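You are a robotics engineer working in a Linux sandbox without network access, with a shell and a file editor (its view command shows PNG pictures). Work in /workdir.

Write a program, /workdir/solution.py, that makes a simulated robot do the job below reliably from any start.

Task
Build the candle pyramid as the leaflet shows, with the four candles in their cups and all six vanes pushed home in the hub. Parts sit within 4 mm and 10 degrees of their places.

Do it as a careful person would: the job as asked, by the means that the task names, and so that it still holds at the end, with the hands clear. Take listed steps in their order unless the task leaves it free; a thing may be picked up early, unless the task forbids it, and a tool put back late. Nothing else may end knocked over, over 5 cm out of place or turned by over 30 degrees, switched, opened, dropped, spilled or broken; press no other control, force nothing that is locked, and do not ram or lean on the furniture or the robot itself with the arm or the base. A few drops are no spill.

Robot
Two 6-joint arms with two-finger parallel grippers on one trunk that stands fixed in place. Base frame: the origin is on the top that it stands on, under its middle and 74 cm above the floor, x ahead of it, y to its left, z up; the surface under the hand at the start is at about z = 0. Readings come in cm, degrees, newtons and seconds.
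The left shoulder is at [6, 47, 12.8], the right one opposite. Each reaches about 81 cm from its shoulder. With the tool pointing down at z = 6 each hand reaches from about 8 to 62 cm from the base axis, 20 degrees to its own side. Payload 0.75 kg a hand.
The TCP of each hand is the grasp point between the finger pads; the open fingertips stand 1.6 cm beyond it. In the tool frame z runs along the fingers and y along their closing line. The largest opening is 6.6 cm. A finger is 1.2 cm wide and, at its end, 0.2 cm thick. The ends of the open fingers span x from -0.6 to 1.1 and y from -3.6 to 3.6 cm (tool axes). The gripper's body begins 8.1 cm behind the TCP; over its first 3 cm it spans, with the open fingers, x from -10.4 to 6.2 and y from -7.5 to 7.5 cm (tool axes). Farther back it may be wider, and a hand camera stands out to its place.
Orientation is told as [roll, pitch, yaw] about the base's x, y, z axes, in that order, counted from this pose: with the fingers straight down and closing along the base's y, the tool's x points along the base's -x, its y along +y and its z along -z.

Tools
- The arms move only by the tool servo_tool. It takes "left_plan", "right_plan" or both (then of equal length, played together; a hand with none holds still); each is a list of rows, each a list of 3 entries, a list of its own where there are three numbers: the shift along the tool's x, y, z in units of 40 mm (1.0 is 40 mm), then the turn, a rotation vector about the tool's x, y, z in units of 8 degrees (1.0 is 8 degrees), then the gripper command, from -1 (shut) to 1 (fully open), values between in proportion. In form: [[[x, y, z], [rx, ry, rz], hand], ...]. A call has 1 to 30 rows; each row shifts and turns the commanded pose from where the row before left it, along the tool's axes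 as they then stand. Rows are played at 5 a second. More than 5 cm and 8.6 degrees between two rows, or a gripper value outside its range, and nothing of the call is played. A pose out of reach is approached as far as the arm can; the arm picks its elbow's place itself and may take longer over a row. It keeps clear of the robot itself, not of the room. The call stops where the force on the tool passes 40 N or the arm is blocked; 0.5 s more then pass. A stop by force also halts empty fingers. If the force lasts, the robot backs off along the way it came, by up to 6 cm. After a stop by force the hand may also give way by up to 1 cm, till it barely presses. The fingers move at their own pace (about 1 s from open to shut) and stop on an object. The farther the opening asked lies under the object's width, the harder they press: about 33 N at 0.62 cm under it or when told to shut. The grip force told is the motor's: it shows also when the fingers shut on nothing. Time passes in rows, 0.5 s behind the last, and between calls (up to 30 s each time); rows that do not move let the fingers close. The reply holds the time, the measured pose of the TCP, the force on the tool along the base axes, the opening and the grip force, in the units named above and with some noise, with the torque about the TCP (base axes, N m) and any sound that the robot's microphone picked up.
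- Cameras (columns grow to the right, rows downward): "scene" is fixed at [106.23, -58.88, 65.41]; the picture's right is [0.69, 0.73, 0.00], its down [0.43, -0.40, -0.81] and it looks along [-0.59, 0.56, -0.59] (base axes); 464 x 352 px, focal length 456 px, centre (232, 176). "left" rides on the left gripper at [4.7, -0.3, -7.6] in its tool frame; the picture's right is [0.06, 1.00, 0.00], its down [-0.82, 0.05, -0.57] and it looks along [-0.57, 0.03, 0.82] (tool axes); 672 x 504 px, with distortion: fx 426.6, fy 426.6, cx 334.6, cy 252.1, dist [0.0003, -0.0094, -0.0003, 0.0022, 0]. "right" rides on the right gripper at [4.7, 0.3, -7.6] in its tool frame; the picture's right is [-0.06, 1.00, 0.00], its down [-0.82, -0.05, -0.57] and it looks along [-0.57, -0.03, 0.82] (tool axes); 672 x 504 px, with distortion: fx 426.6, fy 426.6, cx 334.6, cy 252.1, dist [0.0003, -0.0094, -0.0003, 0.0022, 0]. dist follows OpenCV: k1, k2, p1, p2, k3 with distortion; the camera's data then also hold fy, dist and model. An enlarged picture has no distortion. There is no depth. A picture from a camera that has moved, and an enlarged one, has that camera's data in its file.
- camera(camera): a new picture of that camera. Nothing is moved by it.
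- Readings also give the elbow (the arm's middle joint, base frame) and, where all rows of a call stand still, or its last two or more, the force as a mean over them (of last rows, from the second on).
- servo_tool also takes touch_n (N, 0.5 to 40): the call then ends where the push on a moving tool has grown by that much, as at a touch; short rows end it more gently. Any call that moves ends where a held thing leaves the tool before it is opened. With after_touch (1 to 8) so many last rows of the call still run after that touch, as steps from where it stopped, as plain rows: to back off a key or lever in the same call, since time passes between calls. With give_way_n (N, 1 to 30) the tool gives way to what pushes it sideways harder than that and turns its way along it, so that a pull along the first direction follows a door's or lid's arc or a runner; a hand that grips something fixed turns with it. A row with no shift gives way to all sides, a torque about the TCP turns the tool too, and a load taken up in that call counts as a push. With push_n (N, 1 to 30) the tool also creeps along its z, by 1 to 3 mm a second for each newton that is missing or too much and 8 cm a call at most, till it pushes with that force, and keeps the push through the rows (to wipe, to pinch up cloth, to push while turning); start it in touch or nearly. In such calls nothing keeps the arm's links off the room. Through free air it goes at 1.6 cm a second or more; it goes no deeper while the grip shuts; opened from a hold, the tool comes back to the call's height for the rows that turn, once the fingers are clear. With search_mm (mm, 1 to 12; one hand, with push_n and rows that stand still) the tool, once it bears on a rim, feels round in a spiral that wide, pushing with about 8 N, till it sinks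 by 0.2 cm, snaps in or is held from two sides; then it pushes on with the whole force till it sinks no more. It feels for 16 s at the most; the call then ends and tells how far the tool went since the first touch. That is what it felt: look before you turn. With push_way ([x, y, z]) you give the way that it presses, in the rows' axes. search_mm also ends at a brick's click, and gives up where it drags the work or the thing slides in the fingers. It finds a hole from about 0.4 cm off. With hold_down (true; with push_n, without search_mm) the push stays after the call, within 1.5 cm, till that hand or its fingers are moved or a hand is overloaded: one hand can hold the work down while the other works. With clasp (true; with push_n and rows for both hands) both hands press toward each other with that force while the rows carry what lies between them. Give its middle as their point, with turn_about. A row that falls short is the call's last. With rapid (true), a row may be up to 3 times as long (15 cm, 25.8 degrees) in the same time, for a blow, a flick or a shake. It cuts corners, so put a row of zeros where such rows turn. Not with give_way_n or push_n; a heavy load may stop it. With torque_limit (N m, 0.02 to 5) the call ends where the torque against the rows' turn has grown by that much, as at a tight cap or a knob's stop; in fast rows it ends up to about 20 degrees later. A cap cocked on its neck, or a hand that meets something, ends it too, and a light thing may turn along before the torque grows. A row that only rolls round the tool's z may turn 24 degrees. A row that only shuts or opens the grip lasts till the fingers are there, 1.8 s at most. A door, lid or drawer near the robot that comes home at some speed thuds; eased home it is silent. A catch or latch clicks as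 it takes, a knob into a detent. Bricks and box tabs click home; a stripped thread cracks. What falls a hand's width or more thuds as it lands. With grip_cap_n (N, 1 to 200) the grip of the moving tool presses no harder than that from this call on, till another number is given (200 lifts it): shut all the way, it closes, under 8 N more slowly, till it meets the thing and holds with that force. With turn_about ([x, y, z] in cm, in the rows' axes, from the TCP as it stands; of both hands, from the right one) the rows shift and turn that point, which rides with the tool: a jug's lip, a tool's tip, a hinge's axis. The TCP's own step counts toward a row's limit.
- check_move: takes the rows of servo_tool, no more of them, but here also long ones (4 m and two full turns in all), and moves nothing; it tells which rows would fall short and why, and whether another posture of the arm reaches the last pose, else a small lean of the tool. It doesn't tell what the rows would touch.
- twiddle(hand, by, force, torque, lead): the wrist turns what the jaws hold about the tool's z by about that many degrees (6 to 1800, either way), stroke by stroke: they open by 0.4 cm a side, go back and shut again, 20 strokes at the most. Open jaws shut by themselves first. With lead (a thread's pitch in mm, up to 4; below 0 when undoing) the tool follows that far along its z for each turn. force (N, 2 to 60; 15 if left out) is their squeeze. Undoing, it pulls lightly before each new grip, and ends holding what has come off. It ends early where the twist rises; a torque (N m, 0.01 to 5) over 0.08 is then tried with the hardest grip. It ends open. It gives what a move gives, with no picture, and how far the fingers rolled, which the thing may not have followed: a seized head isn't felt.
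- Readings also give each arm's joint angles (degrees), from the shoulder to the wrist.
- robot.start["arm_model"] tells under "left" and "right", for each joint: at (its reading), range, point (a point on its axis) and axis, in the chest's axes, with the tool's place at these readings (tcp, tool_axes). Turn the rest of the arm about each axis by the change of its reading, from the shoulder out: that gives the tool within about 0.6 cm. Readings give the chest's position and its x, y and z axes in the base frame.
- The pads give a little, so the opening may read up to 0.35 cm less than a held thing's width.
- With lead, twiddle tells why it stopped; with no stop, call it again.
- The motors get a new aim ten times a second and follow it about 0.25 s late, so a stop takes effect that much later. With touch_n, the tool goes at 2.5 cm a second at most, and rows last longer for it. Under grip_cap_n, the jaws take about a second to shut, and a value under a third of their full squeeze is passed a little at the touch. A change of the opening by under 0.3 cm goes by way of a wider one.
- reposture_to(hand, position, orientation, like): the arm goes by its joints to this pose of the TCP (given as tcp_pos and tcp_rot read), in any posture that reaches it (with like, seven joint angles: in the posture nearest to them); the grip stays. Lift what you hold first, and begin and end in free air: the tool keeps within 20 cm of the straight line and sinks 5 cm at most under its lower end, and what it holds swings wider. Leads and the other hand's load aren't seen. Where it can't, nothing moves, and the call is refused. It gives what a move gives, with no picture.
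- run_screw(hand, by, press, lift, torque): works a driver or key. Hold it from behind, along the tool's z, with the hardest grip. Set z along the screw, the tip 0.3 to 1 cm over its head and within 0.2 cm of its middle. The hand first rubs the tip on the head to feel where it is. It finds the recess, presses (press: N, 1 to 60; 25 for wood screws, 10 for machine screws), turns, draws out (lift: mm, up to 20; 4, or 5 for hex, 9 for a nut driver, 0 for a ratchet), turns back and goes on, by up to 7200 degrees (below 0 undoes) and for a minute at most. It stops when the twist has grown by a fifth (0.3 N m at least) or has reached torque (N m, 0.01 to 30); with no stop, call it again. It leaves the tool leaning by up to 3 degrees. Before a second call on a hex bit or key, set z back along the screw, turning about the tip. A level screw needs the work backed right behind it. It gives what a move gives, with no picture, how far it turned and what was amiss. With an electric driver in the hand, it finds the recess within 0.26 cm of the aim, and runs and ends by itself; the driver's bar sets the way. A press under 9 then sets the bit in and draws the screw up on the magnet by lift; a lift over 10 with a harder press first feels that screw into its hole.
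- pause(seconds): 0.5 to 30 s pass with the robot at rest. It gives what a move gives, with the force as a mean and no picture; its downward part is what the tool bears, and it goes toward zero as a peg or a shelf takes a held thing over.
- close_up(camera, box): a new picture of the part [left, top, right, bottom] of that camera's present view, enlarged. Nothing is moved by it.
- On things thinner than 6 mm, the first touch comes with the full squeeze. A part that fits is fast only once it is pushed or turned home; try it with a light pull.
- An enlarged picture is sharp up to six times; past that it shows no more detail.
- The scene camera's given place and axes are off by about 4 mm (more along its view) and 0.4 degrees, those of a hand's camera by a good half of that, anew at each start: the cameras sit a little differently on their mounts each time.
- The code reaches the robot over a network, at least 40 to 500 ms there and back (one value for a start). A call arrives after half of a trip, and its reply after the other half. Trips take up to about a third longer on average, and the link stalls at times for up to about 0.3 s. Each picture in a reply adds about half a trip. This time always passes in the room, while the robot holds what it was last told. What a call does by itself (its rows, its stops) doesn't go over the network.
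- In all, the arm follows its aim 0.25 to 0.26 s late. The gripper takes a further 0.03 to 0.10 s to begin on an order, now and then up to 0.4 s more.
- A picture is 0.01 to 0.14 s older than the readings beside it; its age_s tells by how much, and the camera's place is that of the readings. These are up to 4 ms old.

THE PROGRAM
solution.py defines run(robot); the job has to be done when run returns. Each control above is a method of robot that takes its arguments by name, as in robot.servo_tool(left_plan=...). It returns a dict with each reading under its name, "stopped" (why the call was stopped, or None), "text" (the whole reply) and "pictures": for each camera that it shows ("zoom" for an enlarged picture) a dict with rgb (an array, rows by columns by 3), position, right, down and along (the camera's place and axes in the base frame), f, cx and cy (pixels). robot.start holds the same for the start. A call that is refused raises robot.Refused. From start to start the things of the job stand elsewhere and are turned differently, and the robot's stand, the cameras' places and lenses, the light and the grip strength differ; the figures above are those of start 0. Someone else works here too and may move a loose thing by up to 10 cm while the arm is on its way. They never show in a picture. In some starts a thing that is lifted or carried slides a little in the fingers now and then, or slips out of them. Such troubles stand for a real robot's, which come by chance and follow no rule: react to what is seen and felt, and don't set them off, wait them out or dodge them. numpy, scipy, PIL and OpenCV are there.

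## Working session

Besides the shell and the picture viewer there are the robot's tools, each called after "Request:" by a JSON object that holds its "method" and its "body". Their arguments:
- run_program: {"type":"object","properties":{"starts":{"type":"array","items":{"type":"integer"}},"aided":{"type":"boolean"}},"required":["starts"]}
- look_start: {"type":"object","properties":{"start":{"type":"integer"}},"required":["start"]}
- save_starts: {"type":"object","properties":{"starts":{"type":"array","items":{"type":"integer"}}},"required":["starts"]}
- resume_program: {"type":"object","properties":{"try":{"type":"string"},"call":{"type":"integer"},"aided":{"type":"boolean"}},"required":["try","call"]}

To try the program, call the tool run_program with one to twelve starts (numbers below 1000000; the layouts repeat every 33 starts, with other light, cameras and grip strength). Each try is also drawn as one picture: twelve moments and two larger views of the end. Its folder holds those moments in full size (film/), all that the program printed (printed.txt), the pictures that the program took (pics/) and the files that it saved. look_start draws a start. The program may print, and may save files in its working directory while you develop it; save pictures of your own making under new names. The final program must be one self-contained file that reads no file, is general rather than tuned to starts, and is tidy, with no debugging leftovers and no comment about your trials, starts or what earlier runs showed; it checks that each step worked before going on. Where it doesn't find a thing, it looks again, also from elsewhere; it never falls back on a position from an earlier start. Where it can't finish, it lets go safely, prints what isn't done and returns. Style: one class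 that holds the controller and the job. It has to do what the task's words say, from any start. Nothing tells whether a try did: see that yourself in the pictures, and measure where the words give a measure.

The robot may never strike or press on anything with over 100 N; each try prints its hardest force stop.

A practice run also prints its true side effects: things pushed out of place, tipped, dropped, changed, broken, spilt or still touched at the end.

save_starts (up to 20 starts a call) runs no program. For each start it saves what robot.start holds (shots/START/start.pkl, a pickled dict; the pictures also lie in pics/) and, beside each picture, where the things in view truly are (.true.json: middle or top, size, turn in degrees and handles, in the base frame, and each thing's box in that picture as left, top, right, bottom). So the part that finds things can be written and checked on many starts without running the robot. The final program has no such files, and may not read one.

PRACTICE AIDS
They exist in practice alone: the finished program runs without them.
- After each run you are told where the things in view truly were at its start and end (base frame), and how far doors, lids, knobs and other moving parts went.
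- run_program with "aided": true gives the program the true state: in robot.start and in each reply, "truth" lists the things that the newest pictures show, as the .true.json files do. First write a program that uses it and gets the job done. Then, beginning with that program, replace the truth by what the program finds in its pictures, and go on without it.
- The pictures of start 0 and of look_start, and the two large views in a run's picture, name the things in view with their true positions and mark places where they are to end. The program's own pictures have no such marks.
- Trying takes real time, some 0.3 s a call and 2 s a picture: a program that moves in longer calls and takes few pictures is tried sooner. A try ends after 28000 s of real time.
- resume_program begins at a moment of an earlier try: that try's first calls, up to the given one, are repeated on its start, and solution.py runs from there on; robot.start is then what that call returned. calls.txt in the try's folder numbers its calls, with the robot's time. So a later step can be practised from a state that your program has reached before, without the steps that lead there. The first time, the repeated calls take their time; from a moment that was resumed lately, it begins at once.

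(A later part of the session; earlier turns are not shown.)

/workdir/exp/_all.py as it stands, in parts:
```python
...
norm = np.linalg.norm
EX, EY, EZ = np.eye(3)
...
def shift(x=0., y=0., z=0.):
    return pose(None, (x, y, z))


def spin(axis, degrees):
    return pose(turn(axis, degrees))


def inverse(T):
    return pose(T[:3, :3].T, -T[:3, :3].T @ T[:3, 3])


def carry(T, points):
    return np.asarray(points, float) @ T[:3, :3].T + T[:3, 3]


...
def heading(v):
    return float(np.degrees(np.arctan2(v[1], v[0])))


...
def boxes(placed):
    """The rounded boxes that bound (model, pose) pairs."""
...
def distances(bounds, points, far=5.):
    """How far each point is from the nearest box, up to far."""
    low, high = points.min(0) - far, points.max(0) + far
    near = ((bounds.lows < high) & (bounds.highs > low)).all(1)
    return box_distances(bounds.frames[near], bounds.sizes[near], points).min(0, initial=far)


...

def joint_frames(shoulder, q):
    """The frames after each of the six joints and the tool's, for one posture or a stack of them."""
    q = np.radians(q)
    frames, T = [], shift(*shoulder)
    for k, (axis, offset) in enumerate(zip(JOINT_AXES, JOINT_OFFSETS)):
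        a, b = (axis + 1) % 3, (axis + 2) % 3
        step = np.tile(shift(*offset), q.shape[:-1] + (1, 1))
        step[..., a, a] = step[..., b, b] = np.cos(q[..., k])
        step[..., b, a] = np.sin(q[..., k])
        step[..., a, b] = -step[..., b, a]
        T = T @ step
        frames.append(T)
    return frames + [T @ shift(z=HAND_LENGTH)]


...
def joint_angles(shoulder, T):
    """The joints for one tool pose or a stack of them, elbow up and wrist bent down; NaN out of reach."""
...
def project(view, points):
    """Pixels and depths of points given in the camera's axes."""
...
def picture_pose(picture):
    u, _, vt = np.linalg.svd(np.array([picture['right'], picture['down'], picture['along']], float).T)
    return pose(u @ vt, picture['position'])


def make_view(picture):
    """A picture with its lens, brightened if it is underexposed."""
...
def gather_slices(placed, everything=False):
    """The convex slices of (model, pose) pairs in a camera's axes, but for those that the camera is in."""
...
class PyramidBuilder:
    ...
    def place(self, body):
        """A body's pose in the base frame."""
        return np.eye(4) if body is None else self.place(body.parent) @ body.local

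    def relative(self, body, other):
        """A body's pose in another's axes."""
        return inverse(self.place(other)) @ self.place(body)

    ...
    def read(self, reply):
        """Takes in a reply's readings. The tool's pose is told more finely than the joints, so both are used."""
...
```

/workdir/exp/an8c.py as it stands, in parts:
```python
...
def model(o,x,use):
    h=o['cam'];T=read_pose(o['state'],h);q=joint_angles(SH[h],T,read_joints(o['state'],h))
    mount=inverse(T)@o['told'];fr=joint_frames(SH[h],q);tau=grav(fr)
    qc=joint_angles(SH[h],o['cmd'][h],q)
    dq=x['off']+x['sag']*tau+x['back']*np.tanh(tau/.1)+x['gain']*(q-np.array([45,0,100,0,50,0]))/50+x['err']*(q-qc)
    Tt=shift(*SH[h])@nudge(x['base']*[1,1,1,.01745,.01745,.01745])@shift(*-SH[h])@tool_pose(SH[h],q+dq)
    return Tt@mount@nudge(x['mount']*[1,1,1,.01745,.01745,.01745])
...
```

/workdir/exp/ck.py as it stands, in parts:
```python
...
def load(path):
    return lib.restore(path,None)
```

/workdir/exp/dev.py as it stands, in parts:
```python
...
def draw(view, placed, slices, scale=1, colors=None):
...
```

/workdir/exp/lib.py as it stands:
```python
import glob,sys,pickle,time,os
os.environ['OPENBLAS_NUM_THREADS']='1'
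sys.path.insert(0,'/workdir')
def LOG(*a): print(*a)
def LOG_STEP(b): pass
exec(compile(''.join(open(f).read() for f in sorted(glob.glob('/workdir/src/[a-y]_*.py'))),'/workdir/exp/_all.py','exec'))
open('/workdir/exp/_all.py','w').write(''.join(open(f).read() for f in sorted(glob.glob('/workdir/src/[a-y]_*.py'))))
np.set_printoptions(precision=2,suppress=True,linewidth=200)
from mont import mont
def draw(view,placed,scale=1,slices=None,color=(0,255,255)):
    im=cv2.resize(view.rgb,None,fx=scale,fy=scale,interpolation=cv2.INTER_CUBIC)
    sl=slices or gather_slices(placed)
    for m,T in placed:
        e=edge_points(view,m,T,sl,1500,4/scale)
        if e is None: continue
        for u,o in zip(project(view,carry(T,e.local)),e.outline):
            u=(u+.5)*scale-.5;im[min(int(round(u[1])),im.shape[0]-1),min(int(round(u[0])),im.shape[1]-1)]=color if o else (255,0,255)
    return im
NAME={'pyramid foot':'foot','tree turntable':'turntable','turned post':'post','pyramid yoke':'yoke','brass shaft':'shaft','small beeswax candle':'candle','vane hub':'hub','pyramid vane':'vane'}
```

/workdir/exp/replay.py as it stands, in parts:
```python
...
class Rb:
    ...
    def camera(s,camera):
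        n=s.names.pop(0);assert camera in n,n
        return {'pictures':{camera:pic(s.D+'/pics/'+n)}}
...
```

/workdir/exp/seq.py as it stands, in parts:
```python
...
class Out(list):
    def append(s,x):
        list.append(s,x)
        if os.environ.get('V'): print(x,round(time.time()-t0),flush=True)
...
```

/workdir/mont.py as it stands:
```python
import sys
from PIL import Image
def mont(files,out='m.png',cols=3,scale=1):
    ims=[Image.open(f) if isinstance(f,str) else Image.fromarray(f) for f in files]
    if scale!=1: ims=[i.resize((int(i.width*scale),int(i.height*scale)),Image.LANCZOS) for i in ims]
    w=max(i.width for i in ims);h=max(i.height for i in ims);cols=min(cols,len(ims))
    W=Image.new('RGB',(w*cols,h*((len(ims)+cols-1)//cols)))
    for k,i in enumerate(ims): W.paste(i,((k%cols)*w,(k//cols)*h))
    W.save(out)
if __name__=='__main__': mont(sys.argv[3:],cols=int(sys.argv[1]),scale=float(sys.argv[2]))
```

```bash
cd /workdir && cat exp/ck.py exp/t8.py; ls runs/033_start51 | head -50; sed -n '738,747p' runs/033_start51/calls.txt | cut -c1-300
```

```text
from lib import *
import lib,io
exec(open('/workdir/exp/dev.py').read().replace("def LOG(*a):","def _LOG(*a):"),lib.__dict__)
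from lib import *
def load(path):
    return lib.restore(path,None)
from ck import *
import sys
def top(b,name,marks=()):
    S=8;im=np.full((60*S,110*S,3),255,np.uint8)
    def px(p): return np.c_[(55-p[:,1])*S,(82-p[:,0])*S].astype(np.int32)
    for m,T in [(shape([block((-20,20),(-55,55),(0,.1),PALE)]),b.board.local)]+b.solids(b.arms):
        cv2.polylines(im,[cv2.convexHull(px(carry(T,m.corners)))],True,(0,0,0),1)
    cv2.putText(im,name,(5,20),0,.7,(255,0,0),2);return im
def why(b,st,label):
    g=st.body.kind.grips
    for a in b.arms:
        o=b.options(a,st,g);c=o.costs.min(0)+g.costs;n=np.isfinite(c).sum();best=[]
        for gr in np.argsort(c)[:min(n,600)]:
            k,x=b.easiest(a,st,g,gr,50)
            if x<50: best.append((round(x+g.costs[gr],1),int(gr),bool(g.seats[gr])))
        print(label,a.name,'rough',n,'ok',len(best),'seating',sum(x[2] for x in best),sorted(best)[:3])
if __name__=='__main__':
  ims=[]
  for f in sys.argv[1:]:
    b=load(f'../runs/031_start{f}.pkl'); print('board',b.board.local[:3,3],np.degrees(rotvec(b.board.local[:3,:3])) if 'rotvec' in globals() else b.board.local[2,:3])
    for v in b.loose(VANE):
        print(v.local[:3,3], b.place(v)[:3,3]); why(b,b.source(v),'take')
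    ims.append(top(b,f))
  mont(ims,'/workdir/m.png',2,.8)
calls.txt
ck_0022_0.pkl
ck_0052_1.pkl
ck_0083_2.pkl
ck_0116_3.pkl
ck_0148_4.pkl
ck_0200_5.pkl
ck_0220_5.pkl
ck_0253_6.pkl
ck_0285_7.pkl
ck_0318_8.pkl
ck_0353_9.pkl
ck_0389_10.pkl
ck_0426_11.pkl
ck_0471_12.pkl
ck_0477_12.pkl
ck_0542_13.pkl
ck_0549_13.pkl
ck_0554_13.pkl
ck_0578_13.pkl
ck_0624_14.pkl
ck_0632_14.pkl
ck_0709_15.pkl
ck_0719_15.pkl
ck_0745_15.pkl
ck_0779_14.pkl
ck_0788_14.pkl
ck_0808_14.pkl
ck_0808_15.pkl
ck_0860_16.pkl
ck_0898_16.pkl
film
film.png
log.txt
ov
pics
printed.txt
solution.py
738 1046.0 s servo_tool
739 1047.0 s servo_tool
740 1048.2 s servo_tool
741 1049.6 s servo_tool
742 1049.7 s camera
743 1050.1 s close_up
744 1050.6 s close_up
745 1052.1 s servo_tool
746 1058.8 s servo_tool
747 1061.0 s servo_tool
```

```bash
cd /workdir && awk -F'[][ ]' '$2>=700 && $2<=730' runs/033_start51/log.txt | cut -c1-200 | head -40; ls runs/033_start51/pics | sed -n '/^7[2-4]/p' | head -30; echo; awk -F'[][ ]' '$2>=253 && $2<=270' runs/033_start55/log.txt | cut -c1-200; echo;  awk -F'[][ ]' '$2>=478 && $2<=492' runs/033_start86/log.txt | cut -c1-200; grep -n "UPPER_ARM_POINTS\|FOREARM_POINTS\|LINK_RADIUS\|UPPER_ARM_MODEL\|FOREARM_MODEL" src/a_parts.py
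```

```text
[700 980s]   look scene f2226 hub+.88/z2.9/s.5 vane+.94/z2.3/s.7
[701 980s]   look left f427 hub+.77/z2.1/s.4 vane+.95/z.5/s.7
[702 980s]   look right f711 hub+.78/z2.3/s.5 vane+.87/z1.8/s.8
[702 980s] review hub (True, True, True) 2.33
[703 980s] rotor [1.74] 111.83
[703 980s]   look scene f1306 hub+.93/z.9/s.5 vane+.96/z.4/s.8 vane+.85/z1.4/s.6 vane+.92/z.9/s.7 vane+.96/z1.3/s.7 vane+.96/z1.5/s.7
[704 980s]   look scene f2226 hub+.92/z1.3/s.5
[707 989s]   look right f656 hub+.85/z1.5/s.5
[709 993s]   look left f658 hub+.81/z2.1/s.4
[709 993s] TRUTH hub [49.3, -5.6, 20.6] t6 d[-0.17  0.19 -0.02] | vane [43.5, -4.6, 21.8] t82 d[-0.27  0.07  0.03] | 
[709 993s] MISFIT hu2.3 va0.5
[709 993s] STEP 15 cpu 192 real 2312 MB 218
[709 993s] plan vane left 0.13 direct
[709 993s] turn -63.35 left -0.21
[713 1005s]   home_in [-0.1  -0.2   0.28]
[715 1007s]   home_in [-0.07  0.05 -0.14]
[719 1015s] rotor [1.82] 53.46
[719 1015s]   look scene f1307 hub+.88/z1.0/s.4 vane+.86/z.9/s.7 vane+.98/z1.8/s.7 vane+.94/z1.0/s.6 vane+.98/z1.8/s.7 vane+.98/z1.3/s.8
[719 1015s] STEP 15 cpu 194 real 2348 MB 218
[719 1015s] plan vane left 0.12 direct
[721 1022s]   look left f427 vane+.96/z3.2/s.7
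[722 1022s]   look scene f2227 vane+.92/z2.8/s.8
[722 1022s] moved [ 0.11 -0.01 -0.08] [-0.2  -2.18  1.04]
[723 1024s]   home_in [ 0.18 -0.15 -0.01]
[724 1026s]   home_in [ 0.04 -0.14 -0.  ]
[725 1027s] gripped vane 1.3 1.4 32.9 0
[727 1029s]   look left f427 vane+.86/z1.3/s.7
[729 1035s]   look left f427 hub+.80/z.5/s.3 vane+.76/z.3/s.7
[730 1035s]   look scene f2226 hub+.92/z1.3/s.5 vane+.90/z1.0/s.8
[730 1035s]   doubt [0.03 0.05 0.07]
720_left.json
720_left.png
721_zoom.json
721_zoom.png
722_zoom.json
722_zoom.png
724_left.json
724_left.png
725_zoom.json
725_zoom.png
726_zoom.json
726_zoom.png
728_zoom.json
728_zoom.png
729_left.json
729_left.png
730_zoom.json
730_zoom.png
737_left.json
737_left.png
738_zoom.json
738_zoom.png
739_zoom.json
739_zoom.png
741_left.json
741_left.png
742_zoom.json
742_zoom.png
743_zoom.json
743_zoom.png

[253 469s]   look scene f2631 cand+.93/z2.2/s.9
[254 473s]   home_in [-0.06 -0.09  0.11]
[258 478s]   look right f427 cand+.89/z.9/s.8
[259 478s]   look scene f2632 cand+.96/z1.8/s1.0
[259 478s] STEP 5 cpu 100 real 1049 MB 176
[259 478s] plan candle left 1.19 direct
[260 488s] route is hard left 1 [2.75 0.61] 15
[260 488s] route is hard left 1 [2.75 0.61] 29
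[262 495s]   look left f427 cand+.86/z1.2/s1.0
[263 495s]   look scene f2632 cand+.97/z1.6/s.5
[263 495s] moved [-0.02 -0.04  0.06] [ 1.6  -0.13  2.57]
[264 498s]   home_in [ 0.04  0.01 -0.06]
[265 500s] TEXT servo_tool None the left upper arm leant on something, up to 10 N
[265 500s]   home_in [0.32 0.2  0.01]
[267 502s]   home_in [ 0.11 -0.   -0.06]
[268 504s] gripped candle 1.3 1.38 13.1 0
[270 506s]   look left f427 cand+.90/z2.7/s1.0

[479 934s]   home_in [ 0.02 -0.08  0.31]
[481 936s]   home_in [0.06 0.02 0.21]
[483 938s]   home_in [ 0.03 -0.01  0.14]
[484 940s] peck vane 1.3 [0.8  0.08] [-9.3, 11.8, -5.6]
[485 940s]   look left f427 hub+.82/z1.9/s.2 vane+.79/z.7/s.7
[486 940s]   look scene f2390 hub+.83/z1.3/s.5 vane+.81/z1.1/s.5
[487 940s]   look right f638 hub+.88/z1.2/s.5 vane+.86/z1.9/s.7
[487 940s]   doubt [0.02 0.03 0.04]
[487 940s] TRUTH hub [49.6, -8.7, 20.6] t3 d[-0.43  0.36 -0.04] | vane [43.8, -5.8, 22.0] t80 d[-0.54  0.35  0.  ] | 
[487 940s] seen [0.69 0.05]
[488 944s] TEXT servo_tool None the left upper arm leant on something, up to 7 N
[489 944s]   look left f427 hub+.77/z4.2/s.2 vane+.79/z.8/s.7
[490 944s]   look scene f2378 hub+.87/z2.9/s.5 vane+.85/z2.9/s.4
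[491 944s]   look right f663 hub+.88/z3.1/s.4 vane+.84/z1.3/s.7
[491 944s]   doubt [0.02 0.03 0.04]
[491 944s] TRUTH hub [50.0, -8.6, 20.6] t4 d[-0.51  0.35 -0.03] | vane [44.7, -6.0, 21.9] t80 d[-0.48  0.37 -0.01] | 
[491 944s] in [-0.02  0.08] [-7.5, 11.3, -4.5]
123:UPPER_ARM_MODEL = shape([block((-3, 3), (-4.5, 4.5), (-4, UPPER_ARM + 3), BLACK)], dots=1)
124:FOREARM_MODEL = shape([block((-3.2, 3.2), (-3.2, 3.2), (-FOREARM - 3, 2), BLACK)], dots=1)
125:UPPER_ARM_POINTS = np.linspace(UPPER_ARM / 2, UPPER_ARM, 6)[:, None] * EZ
126:FOREARM_POINTS, LINK_RADIUS = np.linspace(-FOREARM, 0, 11)[:, None] * EZ, 4.8
```

```bash
cd /workdir/exp && cat > t20.py <<'EOF'
from ck import *
import glob,json
for f in ['51/ck_0745_15','51/ck_0719_15','55/ck_0259_5','86/ck_0563_13']:
    g=glob.glob('../runs/033_start'+f.rsplit('_',1)[0]+'_*.pkl')
    if not g: print(f,'none');continue
    b=load(g[0])
    for a in b.arms:
        fr=joint_frames(a.shoulder,a.q)
        print(f,a.name,a.q,'shoulder',a.shoulder,'elbow',fr[2][:3,3],'wrist',fr[4][:3,3],'tcp',fr[-1][:3,3])
    print('stand',b.place(b.stand)[:3,3],heading(b.place(b.stand)[:3,0]), carry(b.place(b.stand),b.stand.model.corners).round(0)[:12].tolist())
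for s,n in ((51,'737_left'),(51,'741_left'),(55,None),(86,None)):
    if n: print(open(f'../runs/033_start{s}/pics/{n}.json').read()[:400].replace('\n',''))
EOF
python3 t20.py; ls ../runs/033_start51/film; ls ../runs/033_start55/pics | grep -E '^(2[4-7])[0-9]_' | grep png | tr '\n' ' '
```

```text
51/ck_0745_15 left [-53.3   36.91  40.37  -2.98  68.77 -62.51] shoulder [ 5.98 47.01 12.8 ] elbow [19.59 28.75 33.21] wrist [37.08  5.29 39.82] tcp [42.97 -4.23 23.28]
51/ck_0745_15 right [ 47.18 -29.29 112.48  -3.47  47.18  -2.07] shoulder [  5.98 -46.99  12.8 ] elbow [ -0.47 -53.94  41.88] wrist [ 19.78 -32.1   45.44] tcp [ 30.77 -21.54  32.53]
stand [29.1   2.17  0.07] -8.019968906069746 [[26.0, -19.0, 1.0], [26.0, -19.0, 1.0], [32.0, 23.0, 1.0], [32.0, 23.0, 1.0], [11.0, -16.0, 27.0], [11.0, -16.0, 27.0], [17.0, 25.0, 27.0], [17.0, 25.0, 27.0]]
51/ck_0719_15 left [-44.76  16.59  71.53 -10.    51.04  10.29] shoulder [ 5.98 47.01 12.8 ] elbow [16.12 36.96 39.85] wrist [37.4  15.84 40.83] tcp [44.77  4.74 25.96]
51/ck_0719_15 right [ 27.05 -25.59 101.29  -2.72  95.3    2.59] shoulder [  5.98 -46.99  12.8 ] elbow [ -0.78 -50.44  42.43] wrist [ 25.11 -37.22  49.84] tcp [ 28.32 -36.64  30.14]
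stand [29.09  2.16  0.07] -8.026849376382051 [[26.0, -19.0, 1.0], [26.0, -19.0, 1.0], [32.0, 23.0, 1.0], [32.0, 23.0, 1.0], [11.0, -16.0, 27.0], [11.0, -16.0, 27.0], [17.0, 25.0, 27.0], [17.0, 25.0, 27.0]]
55/ck_0259_5 left [-26.51  27.85  53.76 -26.01  93.43  71.7 ] shoulder [ 5.99 46.99 12.82] elbow [23.24 38.39 36.56] wrist [49.8  25.14 40.94] tcp [47.19 16.68 23.05]
55/ck_0259_5 right [48.83 26.97 76.89  1.13 67.35 -5.88] shoulder [  5.99 -47.01  12.82] elbow [ 18.44 -32.77  36.86] wrist [ 37.61 -10.85  29.67] tcp [39.35 -8.31  9.94]
stand [32.6   0.9   0.15] 1.5916371491815213 [[33.0, -20.0, 1.0], [33.0, -20.0, 1.0], [32.0, 22.0, 1.0], [32.0, 22.0, 1.0], [18.0, -20.0, 27.0], [18.0, -20.0, 27.0], [17.0, 21.0, 27.0], [17.0, 21.0, 27.0]]
86/ck_0563_13 left [-53.92  32.78  51.25  -1.8   52.68 -39.62] shoulder [ 6.   47.   12.78] elbow [18.51 29.83 34.78] wrist [36.09  5.71 37.89] tcp [43.75 -5.65 23.36]
86/ck_0563_13 right [ 85.9    5.79  75.79 -54.51  89.6   80.81] shoulder [  6.   -47.    12.78] elbow [  6.64 -38.07  42.03] wrist [ 8.76 -8.47 46.42] tcp [25.11 -7.8  34.97]
stand [33.72 10.17  0.08] 8.695134958098643 [[37.0, -11.0, 1.0], [37.0, -11.0, 1.0], [31.0, 31.0, 1.0], [30.0, 31.0, 1.0], [22.0, -13.0, 27.0], [22.0, -13.0, 27.0], [16.0, 29.0, 27.0], [15.0, 29.0, 27.0]]
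{"position": [38.29, -1.86, 28.67], "right": [-0.1118, 0.817, -0.5658], "down": [0.6356, 0.4964, 0.5913], "along": [0.7638, -0.2935, -0.5748], "f": 426.6, "cx": 334.6, "cy": 252.1, "fy": 426.6, "dist": [0.0003, -0.0094, -0.0003, 0.0022, 0], "model": "radial", "age_s": 0.025}
{"position": [39.29, -2.15, 28.33], "right": [-0.0912, 0.8207, -0.5641], "down": [0.6342, 0.4845, 0.6025], "along": [0.7678, -0.3028, -0.5647], "f": 426.6, "cx": 334.6, "cy": 252.1, "fy": 426.6, "dist": [0.0003, -0.0094, -0.0003, 0.0022, 0], "model": "radial", "age_s": 0.037}
00_0s.png
01_47s.png
02_103s.png
03_153s.png
04_239s.png
05_347s.png
06_557s.png
07_765s.png
08_936s.png
09_1065s.png
10_1153s.png
11_1304s.png
240_zoom.png 247_right.png 248_zoom.png 249_zoom.png 251_right.png 252_zoom.png 253_zoom.png 255_zoom.png 258_right.png 259_zoom.png 260_zoom.png 262_right.png 263_zoom.png 265_zoom.png 267_zoom.png 270_zoom.png 271_zoom.png 272_zoom.png 276_right.png 277_zoom.png 
```

```bash
cd /workdir && python3 mont.py 3 1 runs/033_start51/film/08_936s.png runs/033_start51/film/09_1065s.png runs/033_start51/film/10_1153s.png runs/033_start86/film/0[6-8]*.png && grep -n "def stand_model" -A12 src/a_parts.py && sed -n 100,135p src/a_parts.py
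```

```text
99:def stand_model():
100-    """The leaflet's stand; the origin is under the middle of its lower edge."""
101-    return shape([block((-.3, 0), (-20.95, 20.95), (0, 29.8), WHITE, shift(z=1.1) @ spin(EY, -30))])
102-
103-
104-def finger_solids(gap):
105-    return [loft([rectangle(x0, x1, *sorted((side * (y0 + gap / 2), side * (y1 + gap / 2))), z)
106-                  for x0, x1, y0, y1, z in FINGER[::-1]], BLACK, creases=False, caps=(False, True)) for side in (-1, 1)]
107-
108-
109-@lru_cache(8)
110-def fingers_model(gap):
111-    return shape(finger_solids(gap), dots=100)
    """The leaflet's stand; the origin is under the middle of its lower edge."""
    return shape([block((-.3, 0), (-20.95, 20.95), (0, 29.8), WHITE, shift(z=1.1) @ spin(EY, -30))])


def finger_solids(gap):
    return [loft([rectangle(x0, x1, *sorted((side * (y0 + gap / 2), side * (y1 + gap / 2))), z)
                  for x0, x1, y0, y1, z in FINGER[::-1]], BLACK, creases=False, caps=(False, True)) for side in (-1, 1)]


@lru_cache(8)
def fingers_model(gap):
    return shape(finger_solids(gap), dots=100)


@lru_cache(32)
def gripper_model(gap):
    """Fingers, knuckles and palm, with the cameras on both sides of it."""
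    knuckles = [(KNUCKLE[0], sorted(side * np.add(KNUCKLE[1], gap / 2)), KNUCKLE[2]) for side in (-1, 1)]
    return shape(finger_solids(gap) + [block(*box, BLACK) for box in knuckles + PALM], dots=1)


FITTINGS_MODEL = shape(foot_fittings(), dots=1)
TABLE_MODEL = shape([block((-90, TABLE_EDGE + 3), (-90, 90), (-10, 0), PALE)], dots=1)  # in the board's axes
UPPER_ARM_MODEL = shape([block((-3, 3), (-4.5, 4.5), (-4, UPPER_ARM + 3), BLACK)], dots=1)
FOREARM_MODEL = shape([block((-3.2, 3.2), (-3.2, 3.2), (-FOREARM - 3, 2), BLACK)], dots=1)
UPPER_ARM_POINTS = np.linspace(UPPER_ARM / 2, UPPER_ARM, 6)[:, None] * EZ
FOREARM_POINTS, LINK_RADIUS = np.linspace(-FOREARM, 0, 11)[:, None] * EZ, 4.8


def skin(corners, spacing):
    """Points all over the hull of eight corners, which are given as a 2 x 2 x 2 x 3 array."""
    counts = [int(norm(np.diff(corners, axis=axis), axis=-1).max() / spacing) + 2 for axis in range(3)]
    weights = [np.linspace((1, 0), (0, 1), count) for count in counts]
    points = np.einsum('ai,bj,ck,ijkx->abcx', *weights, corners)
    outer = np.ones(counts, bool)
    outer[1:-1, 1:-1, 1:-1] = False
```

View /workdir/m.png

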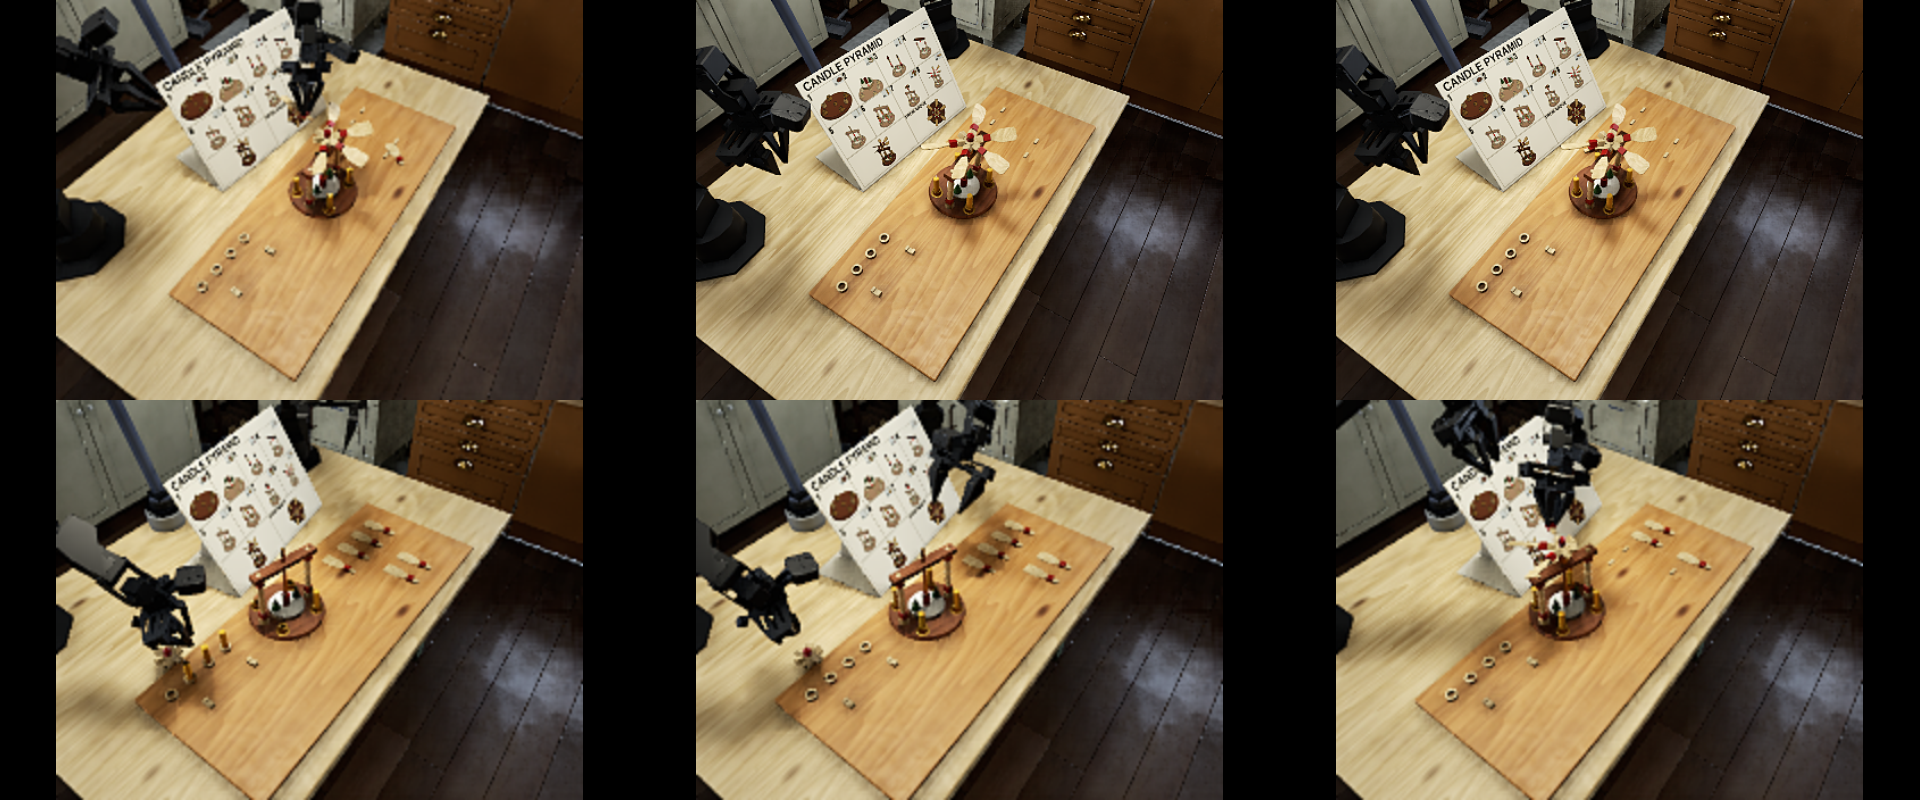

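```bash
cd /workdir/exp && cat > t21.py <<'EOF'
from ck import *
import glob,json,re
for run in sorted(glob.glob('../runs/03[23]_start*')):
    g=sorted(glob.glob(run+'/ck_*.pkl'))
    b=load(g[-1]); st=boxes([(b.stand.model,b.place(b.stand))])
    out=[]
    for a in b.arms:
        pic=np.eye(4); s0=json.load(open(sorted(glob.glob(run+f'/pics/*_{a.name}.json'))[0]))
        rows=[]
        for f in sorted(glob.glob(run+f'/pics/*_{a.name}.json')):
            j=json.load(open(f)); C=picture_pose(j); H=C@inverse(a.camera.local)
            q=joint_angles(a.shoulder,H)
            if not np.isfinite(q).all(): continue
            fr=[a.base.local@T for T in joint_frames(a.shoulder,q+a.offsets)]
            up=np.linspace(10,30,21)[:,None]*EZ
            d=distances(st,carry(fr[1],up),20); d2=distances(st,carry(fr[3],np.linspace(-30,0,31)[:,None]*EZ),20)
            # corner in upper arm axes
            cs=carry(inverse(fr[1])@b.place(b.stand),b.stand.model.corners); c=min(cs,key=lambda c:norm(c-(0,0,np.clip(c[2],0,30))))
            rows.append((d.min(),d2.min(),os.path.basename(f)[:3],c))
        r=min(rows,key=lambda r:r[0]); r2=min(rows,key=lambda r:r[1])
        out.append(f'{a.name[0]} up {r[0]:.1f}@{r[2]} corner{r[3].round(1)} fore {r2[1]:.1f}')
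    print(run[-11:],' | '.join(out),'LEANT' if 'leant' in open(run+'/log.txt').read() else '', 'stand sd',np.sqrt(np.diag(b.doubt[b.stand.columns,b.stand.columns]))[:3])
EOF
python3 t21.py
```

```text
032_start37 l up 6.2@296 corner[ 1.6 -6.  23.4] fore 7.9 | r up 19.0@260 corner[15.8  8.8 35.9] fore 7.0  stand sd [0.41 0.37 0.08]
032_start39 l up 7.4@242 corner[ 1.5 -7.6 26.6] fore 7.2 | r up 11.5@287 corner[ 9.2  6.6 32.5] fore 6.2  stand sd [0.41 0.37 0.08]
032_start42 l up 5.7@361 corner[ 3.3 -4.7 25.3] fore 6.5 | r up 12.5@093 corner[ 7.   9.8 33.3] fore 6.5  stand sd [0.41 0.37 0.08]
032_start44 l up 12.0@427 corner[ 9.4 -7.2 32.2] fore 6.9 | r up 8.6@321 corner[ 5.3  6.8 26. ] fore 6.9  stand sd [0.4  0.36 0.09]
032_start45 l up 11.6@173 corner[ 6.4 -9.6 27.3] fore 7.6 | r up 15.4@339 corner[12.7  6.2 35.9] fore 5.2  stand sd [0.41 0.37 0.09]
032_start46 l up 7.0@536 corner[ 5.2 -4.6 24.7] fore 6.3 | r up 15.9@314 corner[13.6  7.  34.4] fore 6.8  stand sd [0.4  0.36 0.09]
032_start48 l up 20.0@000 corner[ 25.6 -10.   28.2] fore 16.3 | r up 8.9@036 corner[ 1.6  8.9 22.4] fore 11.5  stand sd [0.44 0.38 0.08]
032_start49 l up 9.8@234 corner[ 5.9 -7.8 30. ] fore 6.9 | r up 11.2@052 corner[ 6.1  9.4 28.7] fore 7.0  stand sd [0.4  0.36 0.09]
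032_start50 l up 8.9@138 corner[-2.4 -9.7 23.2] fore 7.1 | r up 16.1@293 corner[12.   9.9 34.2] fore 6.9  stand sd [0.4  0.36 0.09]
032_start60 l up 16.9@263 corner[  2.2 -17.   30.2] fore 7.7 | r up 12.8@298 corner[ 6.  11.3 26.8] fore 8.0  stand sd [0.4  0.36 0.09]
032_start61 l up 14.8@085 corner[  4.7 -13.5  33.9] fore 10.2 | r up 11.6@104 corner[ 2.4 11.3 29.8] fore 7.0  stand sd [0.42 0.37 0.09]
032_start96 l up 14.1@372 corner[12.9 -5.8 28.2] fore 7.0 | r up 11.2@505 corner[ 8.4  7.4 29.6] fore 5.3  stand sd [0.42 0.38 0.09]
033_start47 l up 4.7@587 corner[ 4.6 -0.2 21.7] fore 6.6 | r up 19.1@382 corner[14.1  8.6 39.6] fore 6.7  stand sd [0.41 0.37 0.08]
033_start51 l up 7.1@790 corner[ 4.9 -5.1 27.4] fore 5.4 | r up 14.9@242 corner[ 9.7 11.2 30.8] fore 10.9 LEANT stand sd [0.41 0.37 0.09]
033_start55 l up 8.0@372 corner[ 3.3 -7.3 30.2] fore 5.7 | r up 11.3@047 corner[ 5.8  9.7 30.6] fore 7.0 LEANT stand sd [0.41 0.37 0.08]
033_start56 l up 14.6@811 corner[11.  -9.6 27.3] fore 9.3 | r up 9.2@175 corner[ 5.1  7.6 28.9] fore 5.7  stand sd [0.43 0.37 0.09]
033_start58 l up 14.6@549 corner[13.8 -4.9 25.3] fore 9.9 | r up 10.8@312 corner[ 7.   8.2 31.1] fore 6.6  stand sd [0.4  0.36 0.08]
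033_start62 l up 5.7@249 corner[-0.2 -6.3 26.5] fore 6.0 | r up 13.5@308 corner[ 9.2  9.8 31.8] fore 8.6  stand sd [0.42 0.38 0.09]
033_start64 l up 12.4@255 corner[  6.9 -10.1  32.2] fore 8.7 | r up 9.3@317 corner[ 8.4  3.9 26.4] fore 5.8  stand sd [0.41 0.38 0.08]
033_start65 l up 18.0@556 corner[16.8 -6.5 30.6] fore 6.2 | r up 7.9@316 corner[ 4.   6.8 27.1] fore 6.7  stand sd [0.43 0.38 0.09]
033_start81 l up 16.8@142 corner[14.8 -4.8 36.2] fore 6.2 | r up 9.2@037 corner[ 1.8  9.1 21.9] fore 12.1  stand sd [0.4  0.38 0.08]
033_start86 l up 5.1@602 corner[ 3.4 -3.8 24.7] fore 5.6 | r up 18.8@293 corner[16.4  7.  36.2] fore 6.9 LEANT stand sd [0.41 0.37 0.09]
033_start92 l up 7.0@267 corner[ 2.5 -6.7 25.2] fore 7.6 | r up 13.2@058 corner[10.8  7.  33.1] fore 6.5  stand sd [0.41 0.36 0.08]
033_start94 l up 16.4@055 corner[  3.4 -15.6  34.1] fore 7.9 | r up 10.2@074 corner[-0.7 10.7 30.9] fore 7.1  stand sd [0.42 0.37 0.08]
```

```bash
cd /workdir/exp && cat > t22.py <<'EOF'
from ck import *
import glob,json,re
def rows(run,side):
    g=sorted(glob.glob(run+'/ck_*.pkl')); b=load(g[-1]); a=b.arms[side]
    edge=carry(b.place(b.stand)@shift(z=1.1)@spin(EY,-30),[(0,y,29.8) for y in np.linspace(-20.95,20.95,85)])
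    out=[]
    for f in sorted(glob.glob(run+f'/pics/*_{a.name}.json')):
        H=picture_pose(json.load(open(f)))@inverse(a.camera.local); q=joint_angles(a.shoulder,H)
        if not np.isfinite(q).all(): continue
        fr=[a.base.local@T for T in joint_frames(a.shoulder,q+a.offsets)]
        p=carry(inverse(fr[2]),edge); d=norm(p-np.clip(p,(0,0,0),(0,0,30)),axis=1); k=d.argmin()
        u=carry(inverse(fr[1]),edge); du=norm(u-np.clip(u,(0,0,0),(0,0,30)),axis=1); j=du.argmin()
        out.append((os.path.basename(f)[:3],d[k],p[k],du[j],u[j],q))
    return out
for run in sorted(glob.glob('../runs/03[23]_start*')):
  for side in (0,1):
    R=[r for r in rows(run,side) if r[1]<6.3 or r[3]<6]
    for r in sorted(R,key=lambda r:min(r[1],r[3]))[:(6 if run[-2:] in('51','55','86') and not side else 1)]:
        print(run[-11:],'LR'[side],r[0],f'fore {r[1]:.1f}',r[2].round(1),f'up {r[3]:.1f}',r[4].round(1),r[5][:3].round(0))
EOF
python3 t22.py; for s in 51 55 86; do grep -n "camera\|close_up" ../runs/033_start$s/calls.txt | wc -l; ls ../runs/033_start$s/pics/*.png | wc -l; done; ls ../runs/033_start51/ov | sed -n '/^07[2-4]/p' | tr '\n' ' '
```

```text
032_start42 L 361 fore 7.0 [ 1.2 -5.6 -4.1] up 5.7 [ 3.3 -4.7 25.3] [-56.  49.  42.]
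032_start45 R 339 fore 6.2 [-0.6  6.2  9. ] up 15.4 [12.7  6.2 35.9] [53. 48. 53.]
032_start96 R 330 fore 5.3 [3.3 4.2 4.8] up 12.4 [11.7  4.2 29.1] [64. 41. 65.]
033_start47 L 587 fore 6.7 [ 5.1 -2.9 -3.1] up 4.7 [ 4.7  0.  21.9] [-52.  37.  40.]
033_start51 L 903 fore 5.4 [ 3.9 -3.5 -1.3] up 9.2 [ 8.5 -3.5 26.8] [-55.  42.  34.]
033_start51 L 790 fore 5.8 [-0.3 -5.1 -2.8] up 7.1 [ 4.9 -5.1 27.4] [-51.  49.  16.]
033_start51 L 741 fore 6.2 [ 1.  -5.4 -2.7] up 8.0 [ 5.9 -5.4 27.1] [-50.  47.  23.]
033_start51 L 899 fore 6.2 [ 5.2 -3.3 -0.6] up 10.2 [ 9.7 -3.3 26.4] [-55.  40.  38.]
033_start56 R 385 fore 5.7 [5.  2.8 4.9] up 12.8 [12.5  2.8 27.5] [63. 37. 66.]
033_start64 R 317 fore 5.7 [4.2 3.9 0.9] up 9.3 [ 8.4  3.9 26.4] [61. 41. 67.]
033_start81 L 152 fore 6.2 [ 4.  -4.8 10.9] up 17.7 [16.1 -4.8 35.7] [-62.  44.  41.]
033_start86 L 602 fore 6.3 [ 0.6 -5.2 -3.4] up 5.1 [ 3.4 -3.8 24.7] [-53.  48.  23.]
033_start86 L 665 fore 5.7 [ 3.1 -3.9 -2.7] up 6.0 [ 5.3 -2.8 24.5] [-56.  44.  35.]
033_start86 L 606 fore 6.0 [ 2.1 -4.5 -3.3] up 5.8 [ 4.7 -3.3 24.5] [-54.  45.  28.]
033_start86 L 638 fore 5.8 [ 3.9 -4.3  9.5] up 10.0 [ 9.9 -1.4 23.1] [-60.  33.  86.]
033_start86 L 716 fore 5.9 [ 2.8 -4.2 -2.9] up 6.0 [ 5.1 -3.1 24.5] [-55.  44.  34.]
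033_start86 L 661 fore 6.2 [ 4.5 -3.5 -2.3] up 7.1 [ 6.6 -2.6 24.2] [-56.  41.  40.]
444
447
487
490
348
351
0721_left.jpg 0722_scene.jpg 0727_left.jpg 0729_left.jpg 0730_scene.jpg 0732_right.jpg 0742_left.jpg 0743_scene.jpg 0744_right.jpg 0749_scene.jpg 
```

```bash
cd /workdir/exp && cat > t23.py <<'EOF'
exec(open('t22.py').read().split('for run in sorted')[0])
def picmap(run):
    calls=[int(l.split()[0]) for l in open(run+'/calls.txt') if 'camera' in l or 'close_up' in l]
    pics=sorted(glob.glob(run+'/pics/*.json'),key=lambda f:int(os.path.basename(f).split('_')[0]))[3:]
    return dict(zip(calls,pics))
for s,lo,hi in ((51,725,746),(55,258,271),(86,474,492)):
    run=f'../runs/033_start{s}'; m=picmap(run); R={r[0]:r for r in rows(run,0)}
    for c,f in m.items():
        n=os.path.basename(f)
        if lo<=c<=hi and 'left' in n:
            r=R.get(n[:3]); print(s,c,n,r and (f'fore {r[1]:.1f}',r[2].round(1),f'up {r[3]:.1f}',r[4].round(1),r[5][:3].round(0)))
        elif lo<=c<=hi and s==55:
            j=json.load(open(f)); print(s,c,n,j['position'])
EOF
python3 t23.py
```

```text
51 727 774_left.json ('fore 15.1', array([  6.8, -13.5,   0.3]), 'up 15.7', array([  8. , -13.5,  23.5]), array([-30.,  36.,  75.]))
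51 729 776_left.json ('fore 7.5', array([ 6.2, -4.3, -0.3]), 'up 11.4', array([10.6, -4.3, 25.9]), array([-53.,  37.,  39.]))
51 742 790_left.json ('fore 5.8', array([-0.3, -5.1, -2.8]), 'up 7.1', array([ 4.9, -5.1, 27.4]), array([-51.,  49.,  16.]))
55 258 291_right.json [35.75, -12.85, 16.58]
55 259 292_zoom.json [96.76, 59.24, 79.24]
55 262 295_left.json ('fore 7.8', array([ 2.2, -7.5,  1.3]), 'up 11.2', array([ 8.3, -7.5, 29.2]), array([-49.,  46.,  49.]))
55 263 296_zoom.json [96.76, 59.24, 79.24]
55 270 304_left.json ('fore 6.9', array([-1. , -6.8, -0.6]), 'up 8.3', array([ 4.7, -6.8, 30.1]), array([-50.,  53.,  37.]))
86 475 521_left.json ('fore 6.9', array([ 4. , -4.6, -3.4]), 'up 7.4', array([ 6.3, -3.8, 24.1]), array([-53.,  41.,  35.]))
86 485 532_left.json ('fore 6.6', array([ 2. , -5.3, -3.5]), 'up 6.0', array([ 4.5, -4. , 24.5]), array([-52.,  45.,  29.]))
86 489 536_left.json None
```

```bash
cd /workdir/exp && python3 - <<'EOF'
from ck import *
import glob,json
t=json.load(open(glob.glob('../shots/22/pics/*scene*.true.json')[0]))
print({x['name'] for x in (t if isinstance(t,list) else t['things'])})
from PIL import Image
ims=[]
for s in (55,51,86):
    run=f'../runs/033_start{s}'; b=load(sorted(glob.glob(run+'/ck_*.pkl'))[1])
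    f=sorted(glob.glob(run+'/pics/*_scene.json'))[1]; j=json.load(open(f)); j['rgb']=np.array(Image.open(f[:-4]+'png').convert('RGB'))
    v=make_view(j); T=b.relative(b.stand,b.scene)
    im=draw(v,[(b.stand.model,T)],gather_slices([(b.stand.model,T)]),3)
    c=project(v,carry(T,b.stand.model.corners))*3; lo=np.maximum(c.min(0)-60,0).astype(int)
    ims.append(cv2.resize(im[lo[1]:lo[1]+560,lo[0]:lo[0]+620],(620,560)))
cv2.imwrite('/workdir/m.png',np.hstack(ims)[...,::-1])
EOF
```

```text
{'small beeswax candle', 'pyramid foot', 'tree turntable', 'pyramid yoke', 'brass shaft', 'vane hub', 'pyramid vane', 'turned post'}
```

View /workdir/m.png

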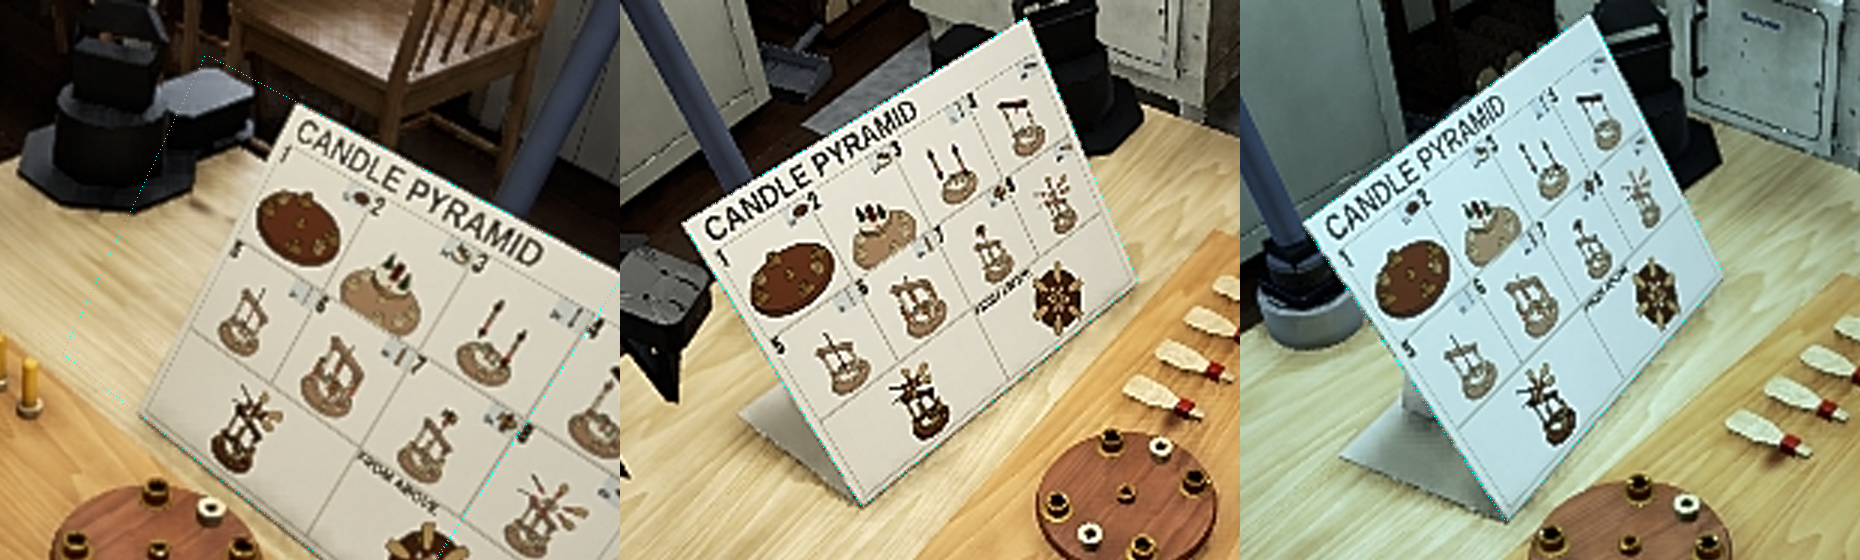

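```bash
cd /workdir && awk -F'[][ ]' '$2>=545' runs/033_start86/log.txt | grep -v "  look\|home_in\|doubt" | cut -c1-170 | tail -75
```

```text
[651 1235s] TRUTH hub [50.7, -9.3, 20.5] t8 d[-0.35  0.27  0.01] | vane [42.7, -5.6, 22.8] t73 d[-0.48  0.21  0.01] | 
[660 1248s] peck vane 1.3 [0.77 0.12] [-8.4, 12.0, -4.5]
[663 1248s] TRUTH hub [50.7, -9.3, 20.5] t7 d[-0.41  0.28  0.01] | vane [45.0, -6.5, 22.5] t74 d[-0.5   0.3  -0.01] | 
[663 1248s] seen [0.69 0.03]
[667 1252s] TRUTH hub [50.8, -9.3, 20.5] t8 d[-0.44  0.24 -0.01] | vane [45.5, -7.0, 22.3] t75 d[-0.39  0.31 -0.04] | 
[667 1252s] in [-0.02  0.02] [-9.3, 13.4, -4.7]
[672 1258s] review hub (True, True, True) 1.5
[673 1258s] rotor [1.84] 94.8
[678 1273s] TRUTH hub [50.7, -9.3, 20.5] t7 d[-0.36  0.26 -0.01] | vane [45.4, -6.9, 22.0] t79 d[-0.41  0.23 -0.05] | 
[678 1273s] MISFIT hu1.4 va0.5
[678 1273s] STEP 15 cpu 225 real 2624 MB 241
[678 1273s] plan vane left 1.95 direct
[678 1273s] turn 62.7 right 0.31
[686 1292s] rotor [1.4] 153.63
[686 1292s] STEP 15 cpu 227 real 2652 MB 241
[686 1292s] plan vane left 1.96 direct
[686 1292s] turn 3.91 right -0.58
[694 1313s] rotor [1.64] 155.76
[694 1313s] STEP 15 cpu 229 real 2678 MB 241
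[694 1313s] plan vane left 1.96 direct
[694 1313s] turn 1.22 right -0.99
[700 1325s] rotor [1.67] 155.85
[700 1325s] STEP 15 cpu 230 real 2694 MB 241
[700 1325s] plan vane left 1.96 direct
[700 1325s] turn 1.1 right -0.99
[706 1336s] rotor [1.63] 155.94
[706 1336s] STEP 15 cpu 232 real 2708 MB 241
[706 1336s] plan vane left 1.96 direct
[706 1336s] turn 1.06 right -0.99
[712 1347s] rotor [1.66] 155.98
[712 1347s] STEP 15 cpu 234 real 2721 MB 241
[712 1347s] plan vane left 1.96 direct
[712 1347s] turn 0.98 right -0.99
[718 1359s] rotor [1.66] 155.9
[718 1359s] STEP 15 cpu 236 real 2736 MB 241
[718 1359s] plan vane left 1.97 direct
[718 1359s] turn 0.98 right -0.99
[724 1370s] rotor [1.64] 155.92
[724 1370s] STEP 15 cpu 238 real 2749 MB 241
[724 1370s] plan vane left 1.97 direct
[724 1370s] turn 0.95 right -0.99
[730 1381s] rotor [1.66] 155.96
[730 1381s] STEP 15 cpu 239 real 2764 MB 241
[730 1381s] plan vane left 1.97 direct
[730 1381s] turn 0.91 right -0.98
[736 1392s] rotor [1.63] 156.02
[736 1392s] STEP 15 cpu 241 real 2778 MB 241
[736 1392s] plan vane left 1.97 direct
[736 1392s] turn 0.85 right -0.99
[742 1403s] rotor [1.65] 156.05
[742 1403s] STEP 15 cpu 243 real 2791 MB 241
[742 1403s] plan vane left 1.97 direct
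[742 1403s] turn 0.83 right -0.99
[748 1415s] rotor [1.63] 156.03
[748 1415s] STEP 15 cpu 245 real 2805 MB 241
[748 1415s] plan vane left 1.97 direct
[748 1415s] turn 0.83 right -0.99
[754 1426s] rotor [1.61] 155.99
[754 1426s] STEP 15 cpu 246 real 2817 MB 241
[754 1426s] plan vane left 1.97 direct
[754 1426s] turn 0.8 right -0.99
[760 1437s] rotor [1.67] 155.98
[760 1437s] STEP 15 cpu 248 real 2832 MB 241
[760 1437s] plan vane left 1.97 direct
[760 1437s] turn 0.85 right -0.99
[766 1448s] rotor [1.64] 156.01
[766 1448s] STEP 15 cpu 250 real 2847 MB 241
[766 1448s] plan vane left 1.97 direct
[766 1448s] turn 0.79 right -0.98
[772 1460s] rotor [1.67] 156.04
[772 1460s] STEP 15 cpu 251 real 2861 MB 241
[772 1460s] plan vane left 1.97 direct
[772 1460s] turn 0.81 right -0.99
[778 1470s] rotor [1.66] 155.99
[778 1470s] STEP 15 cpu 253 real 2875 MB 241
```

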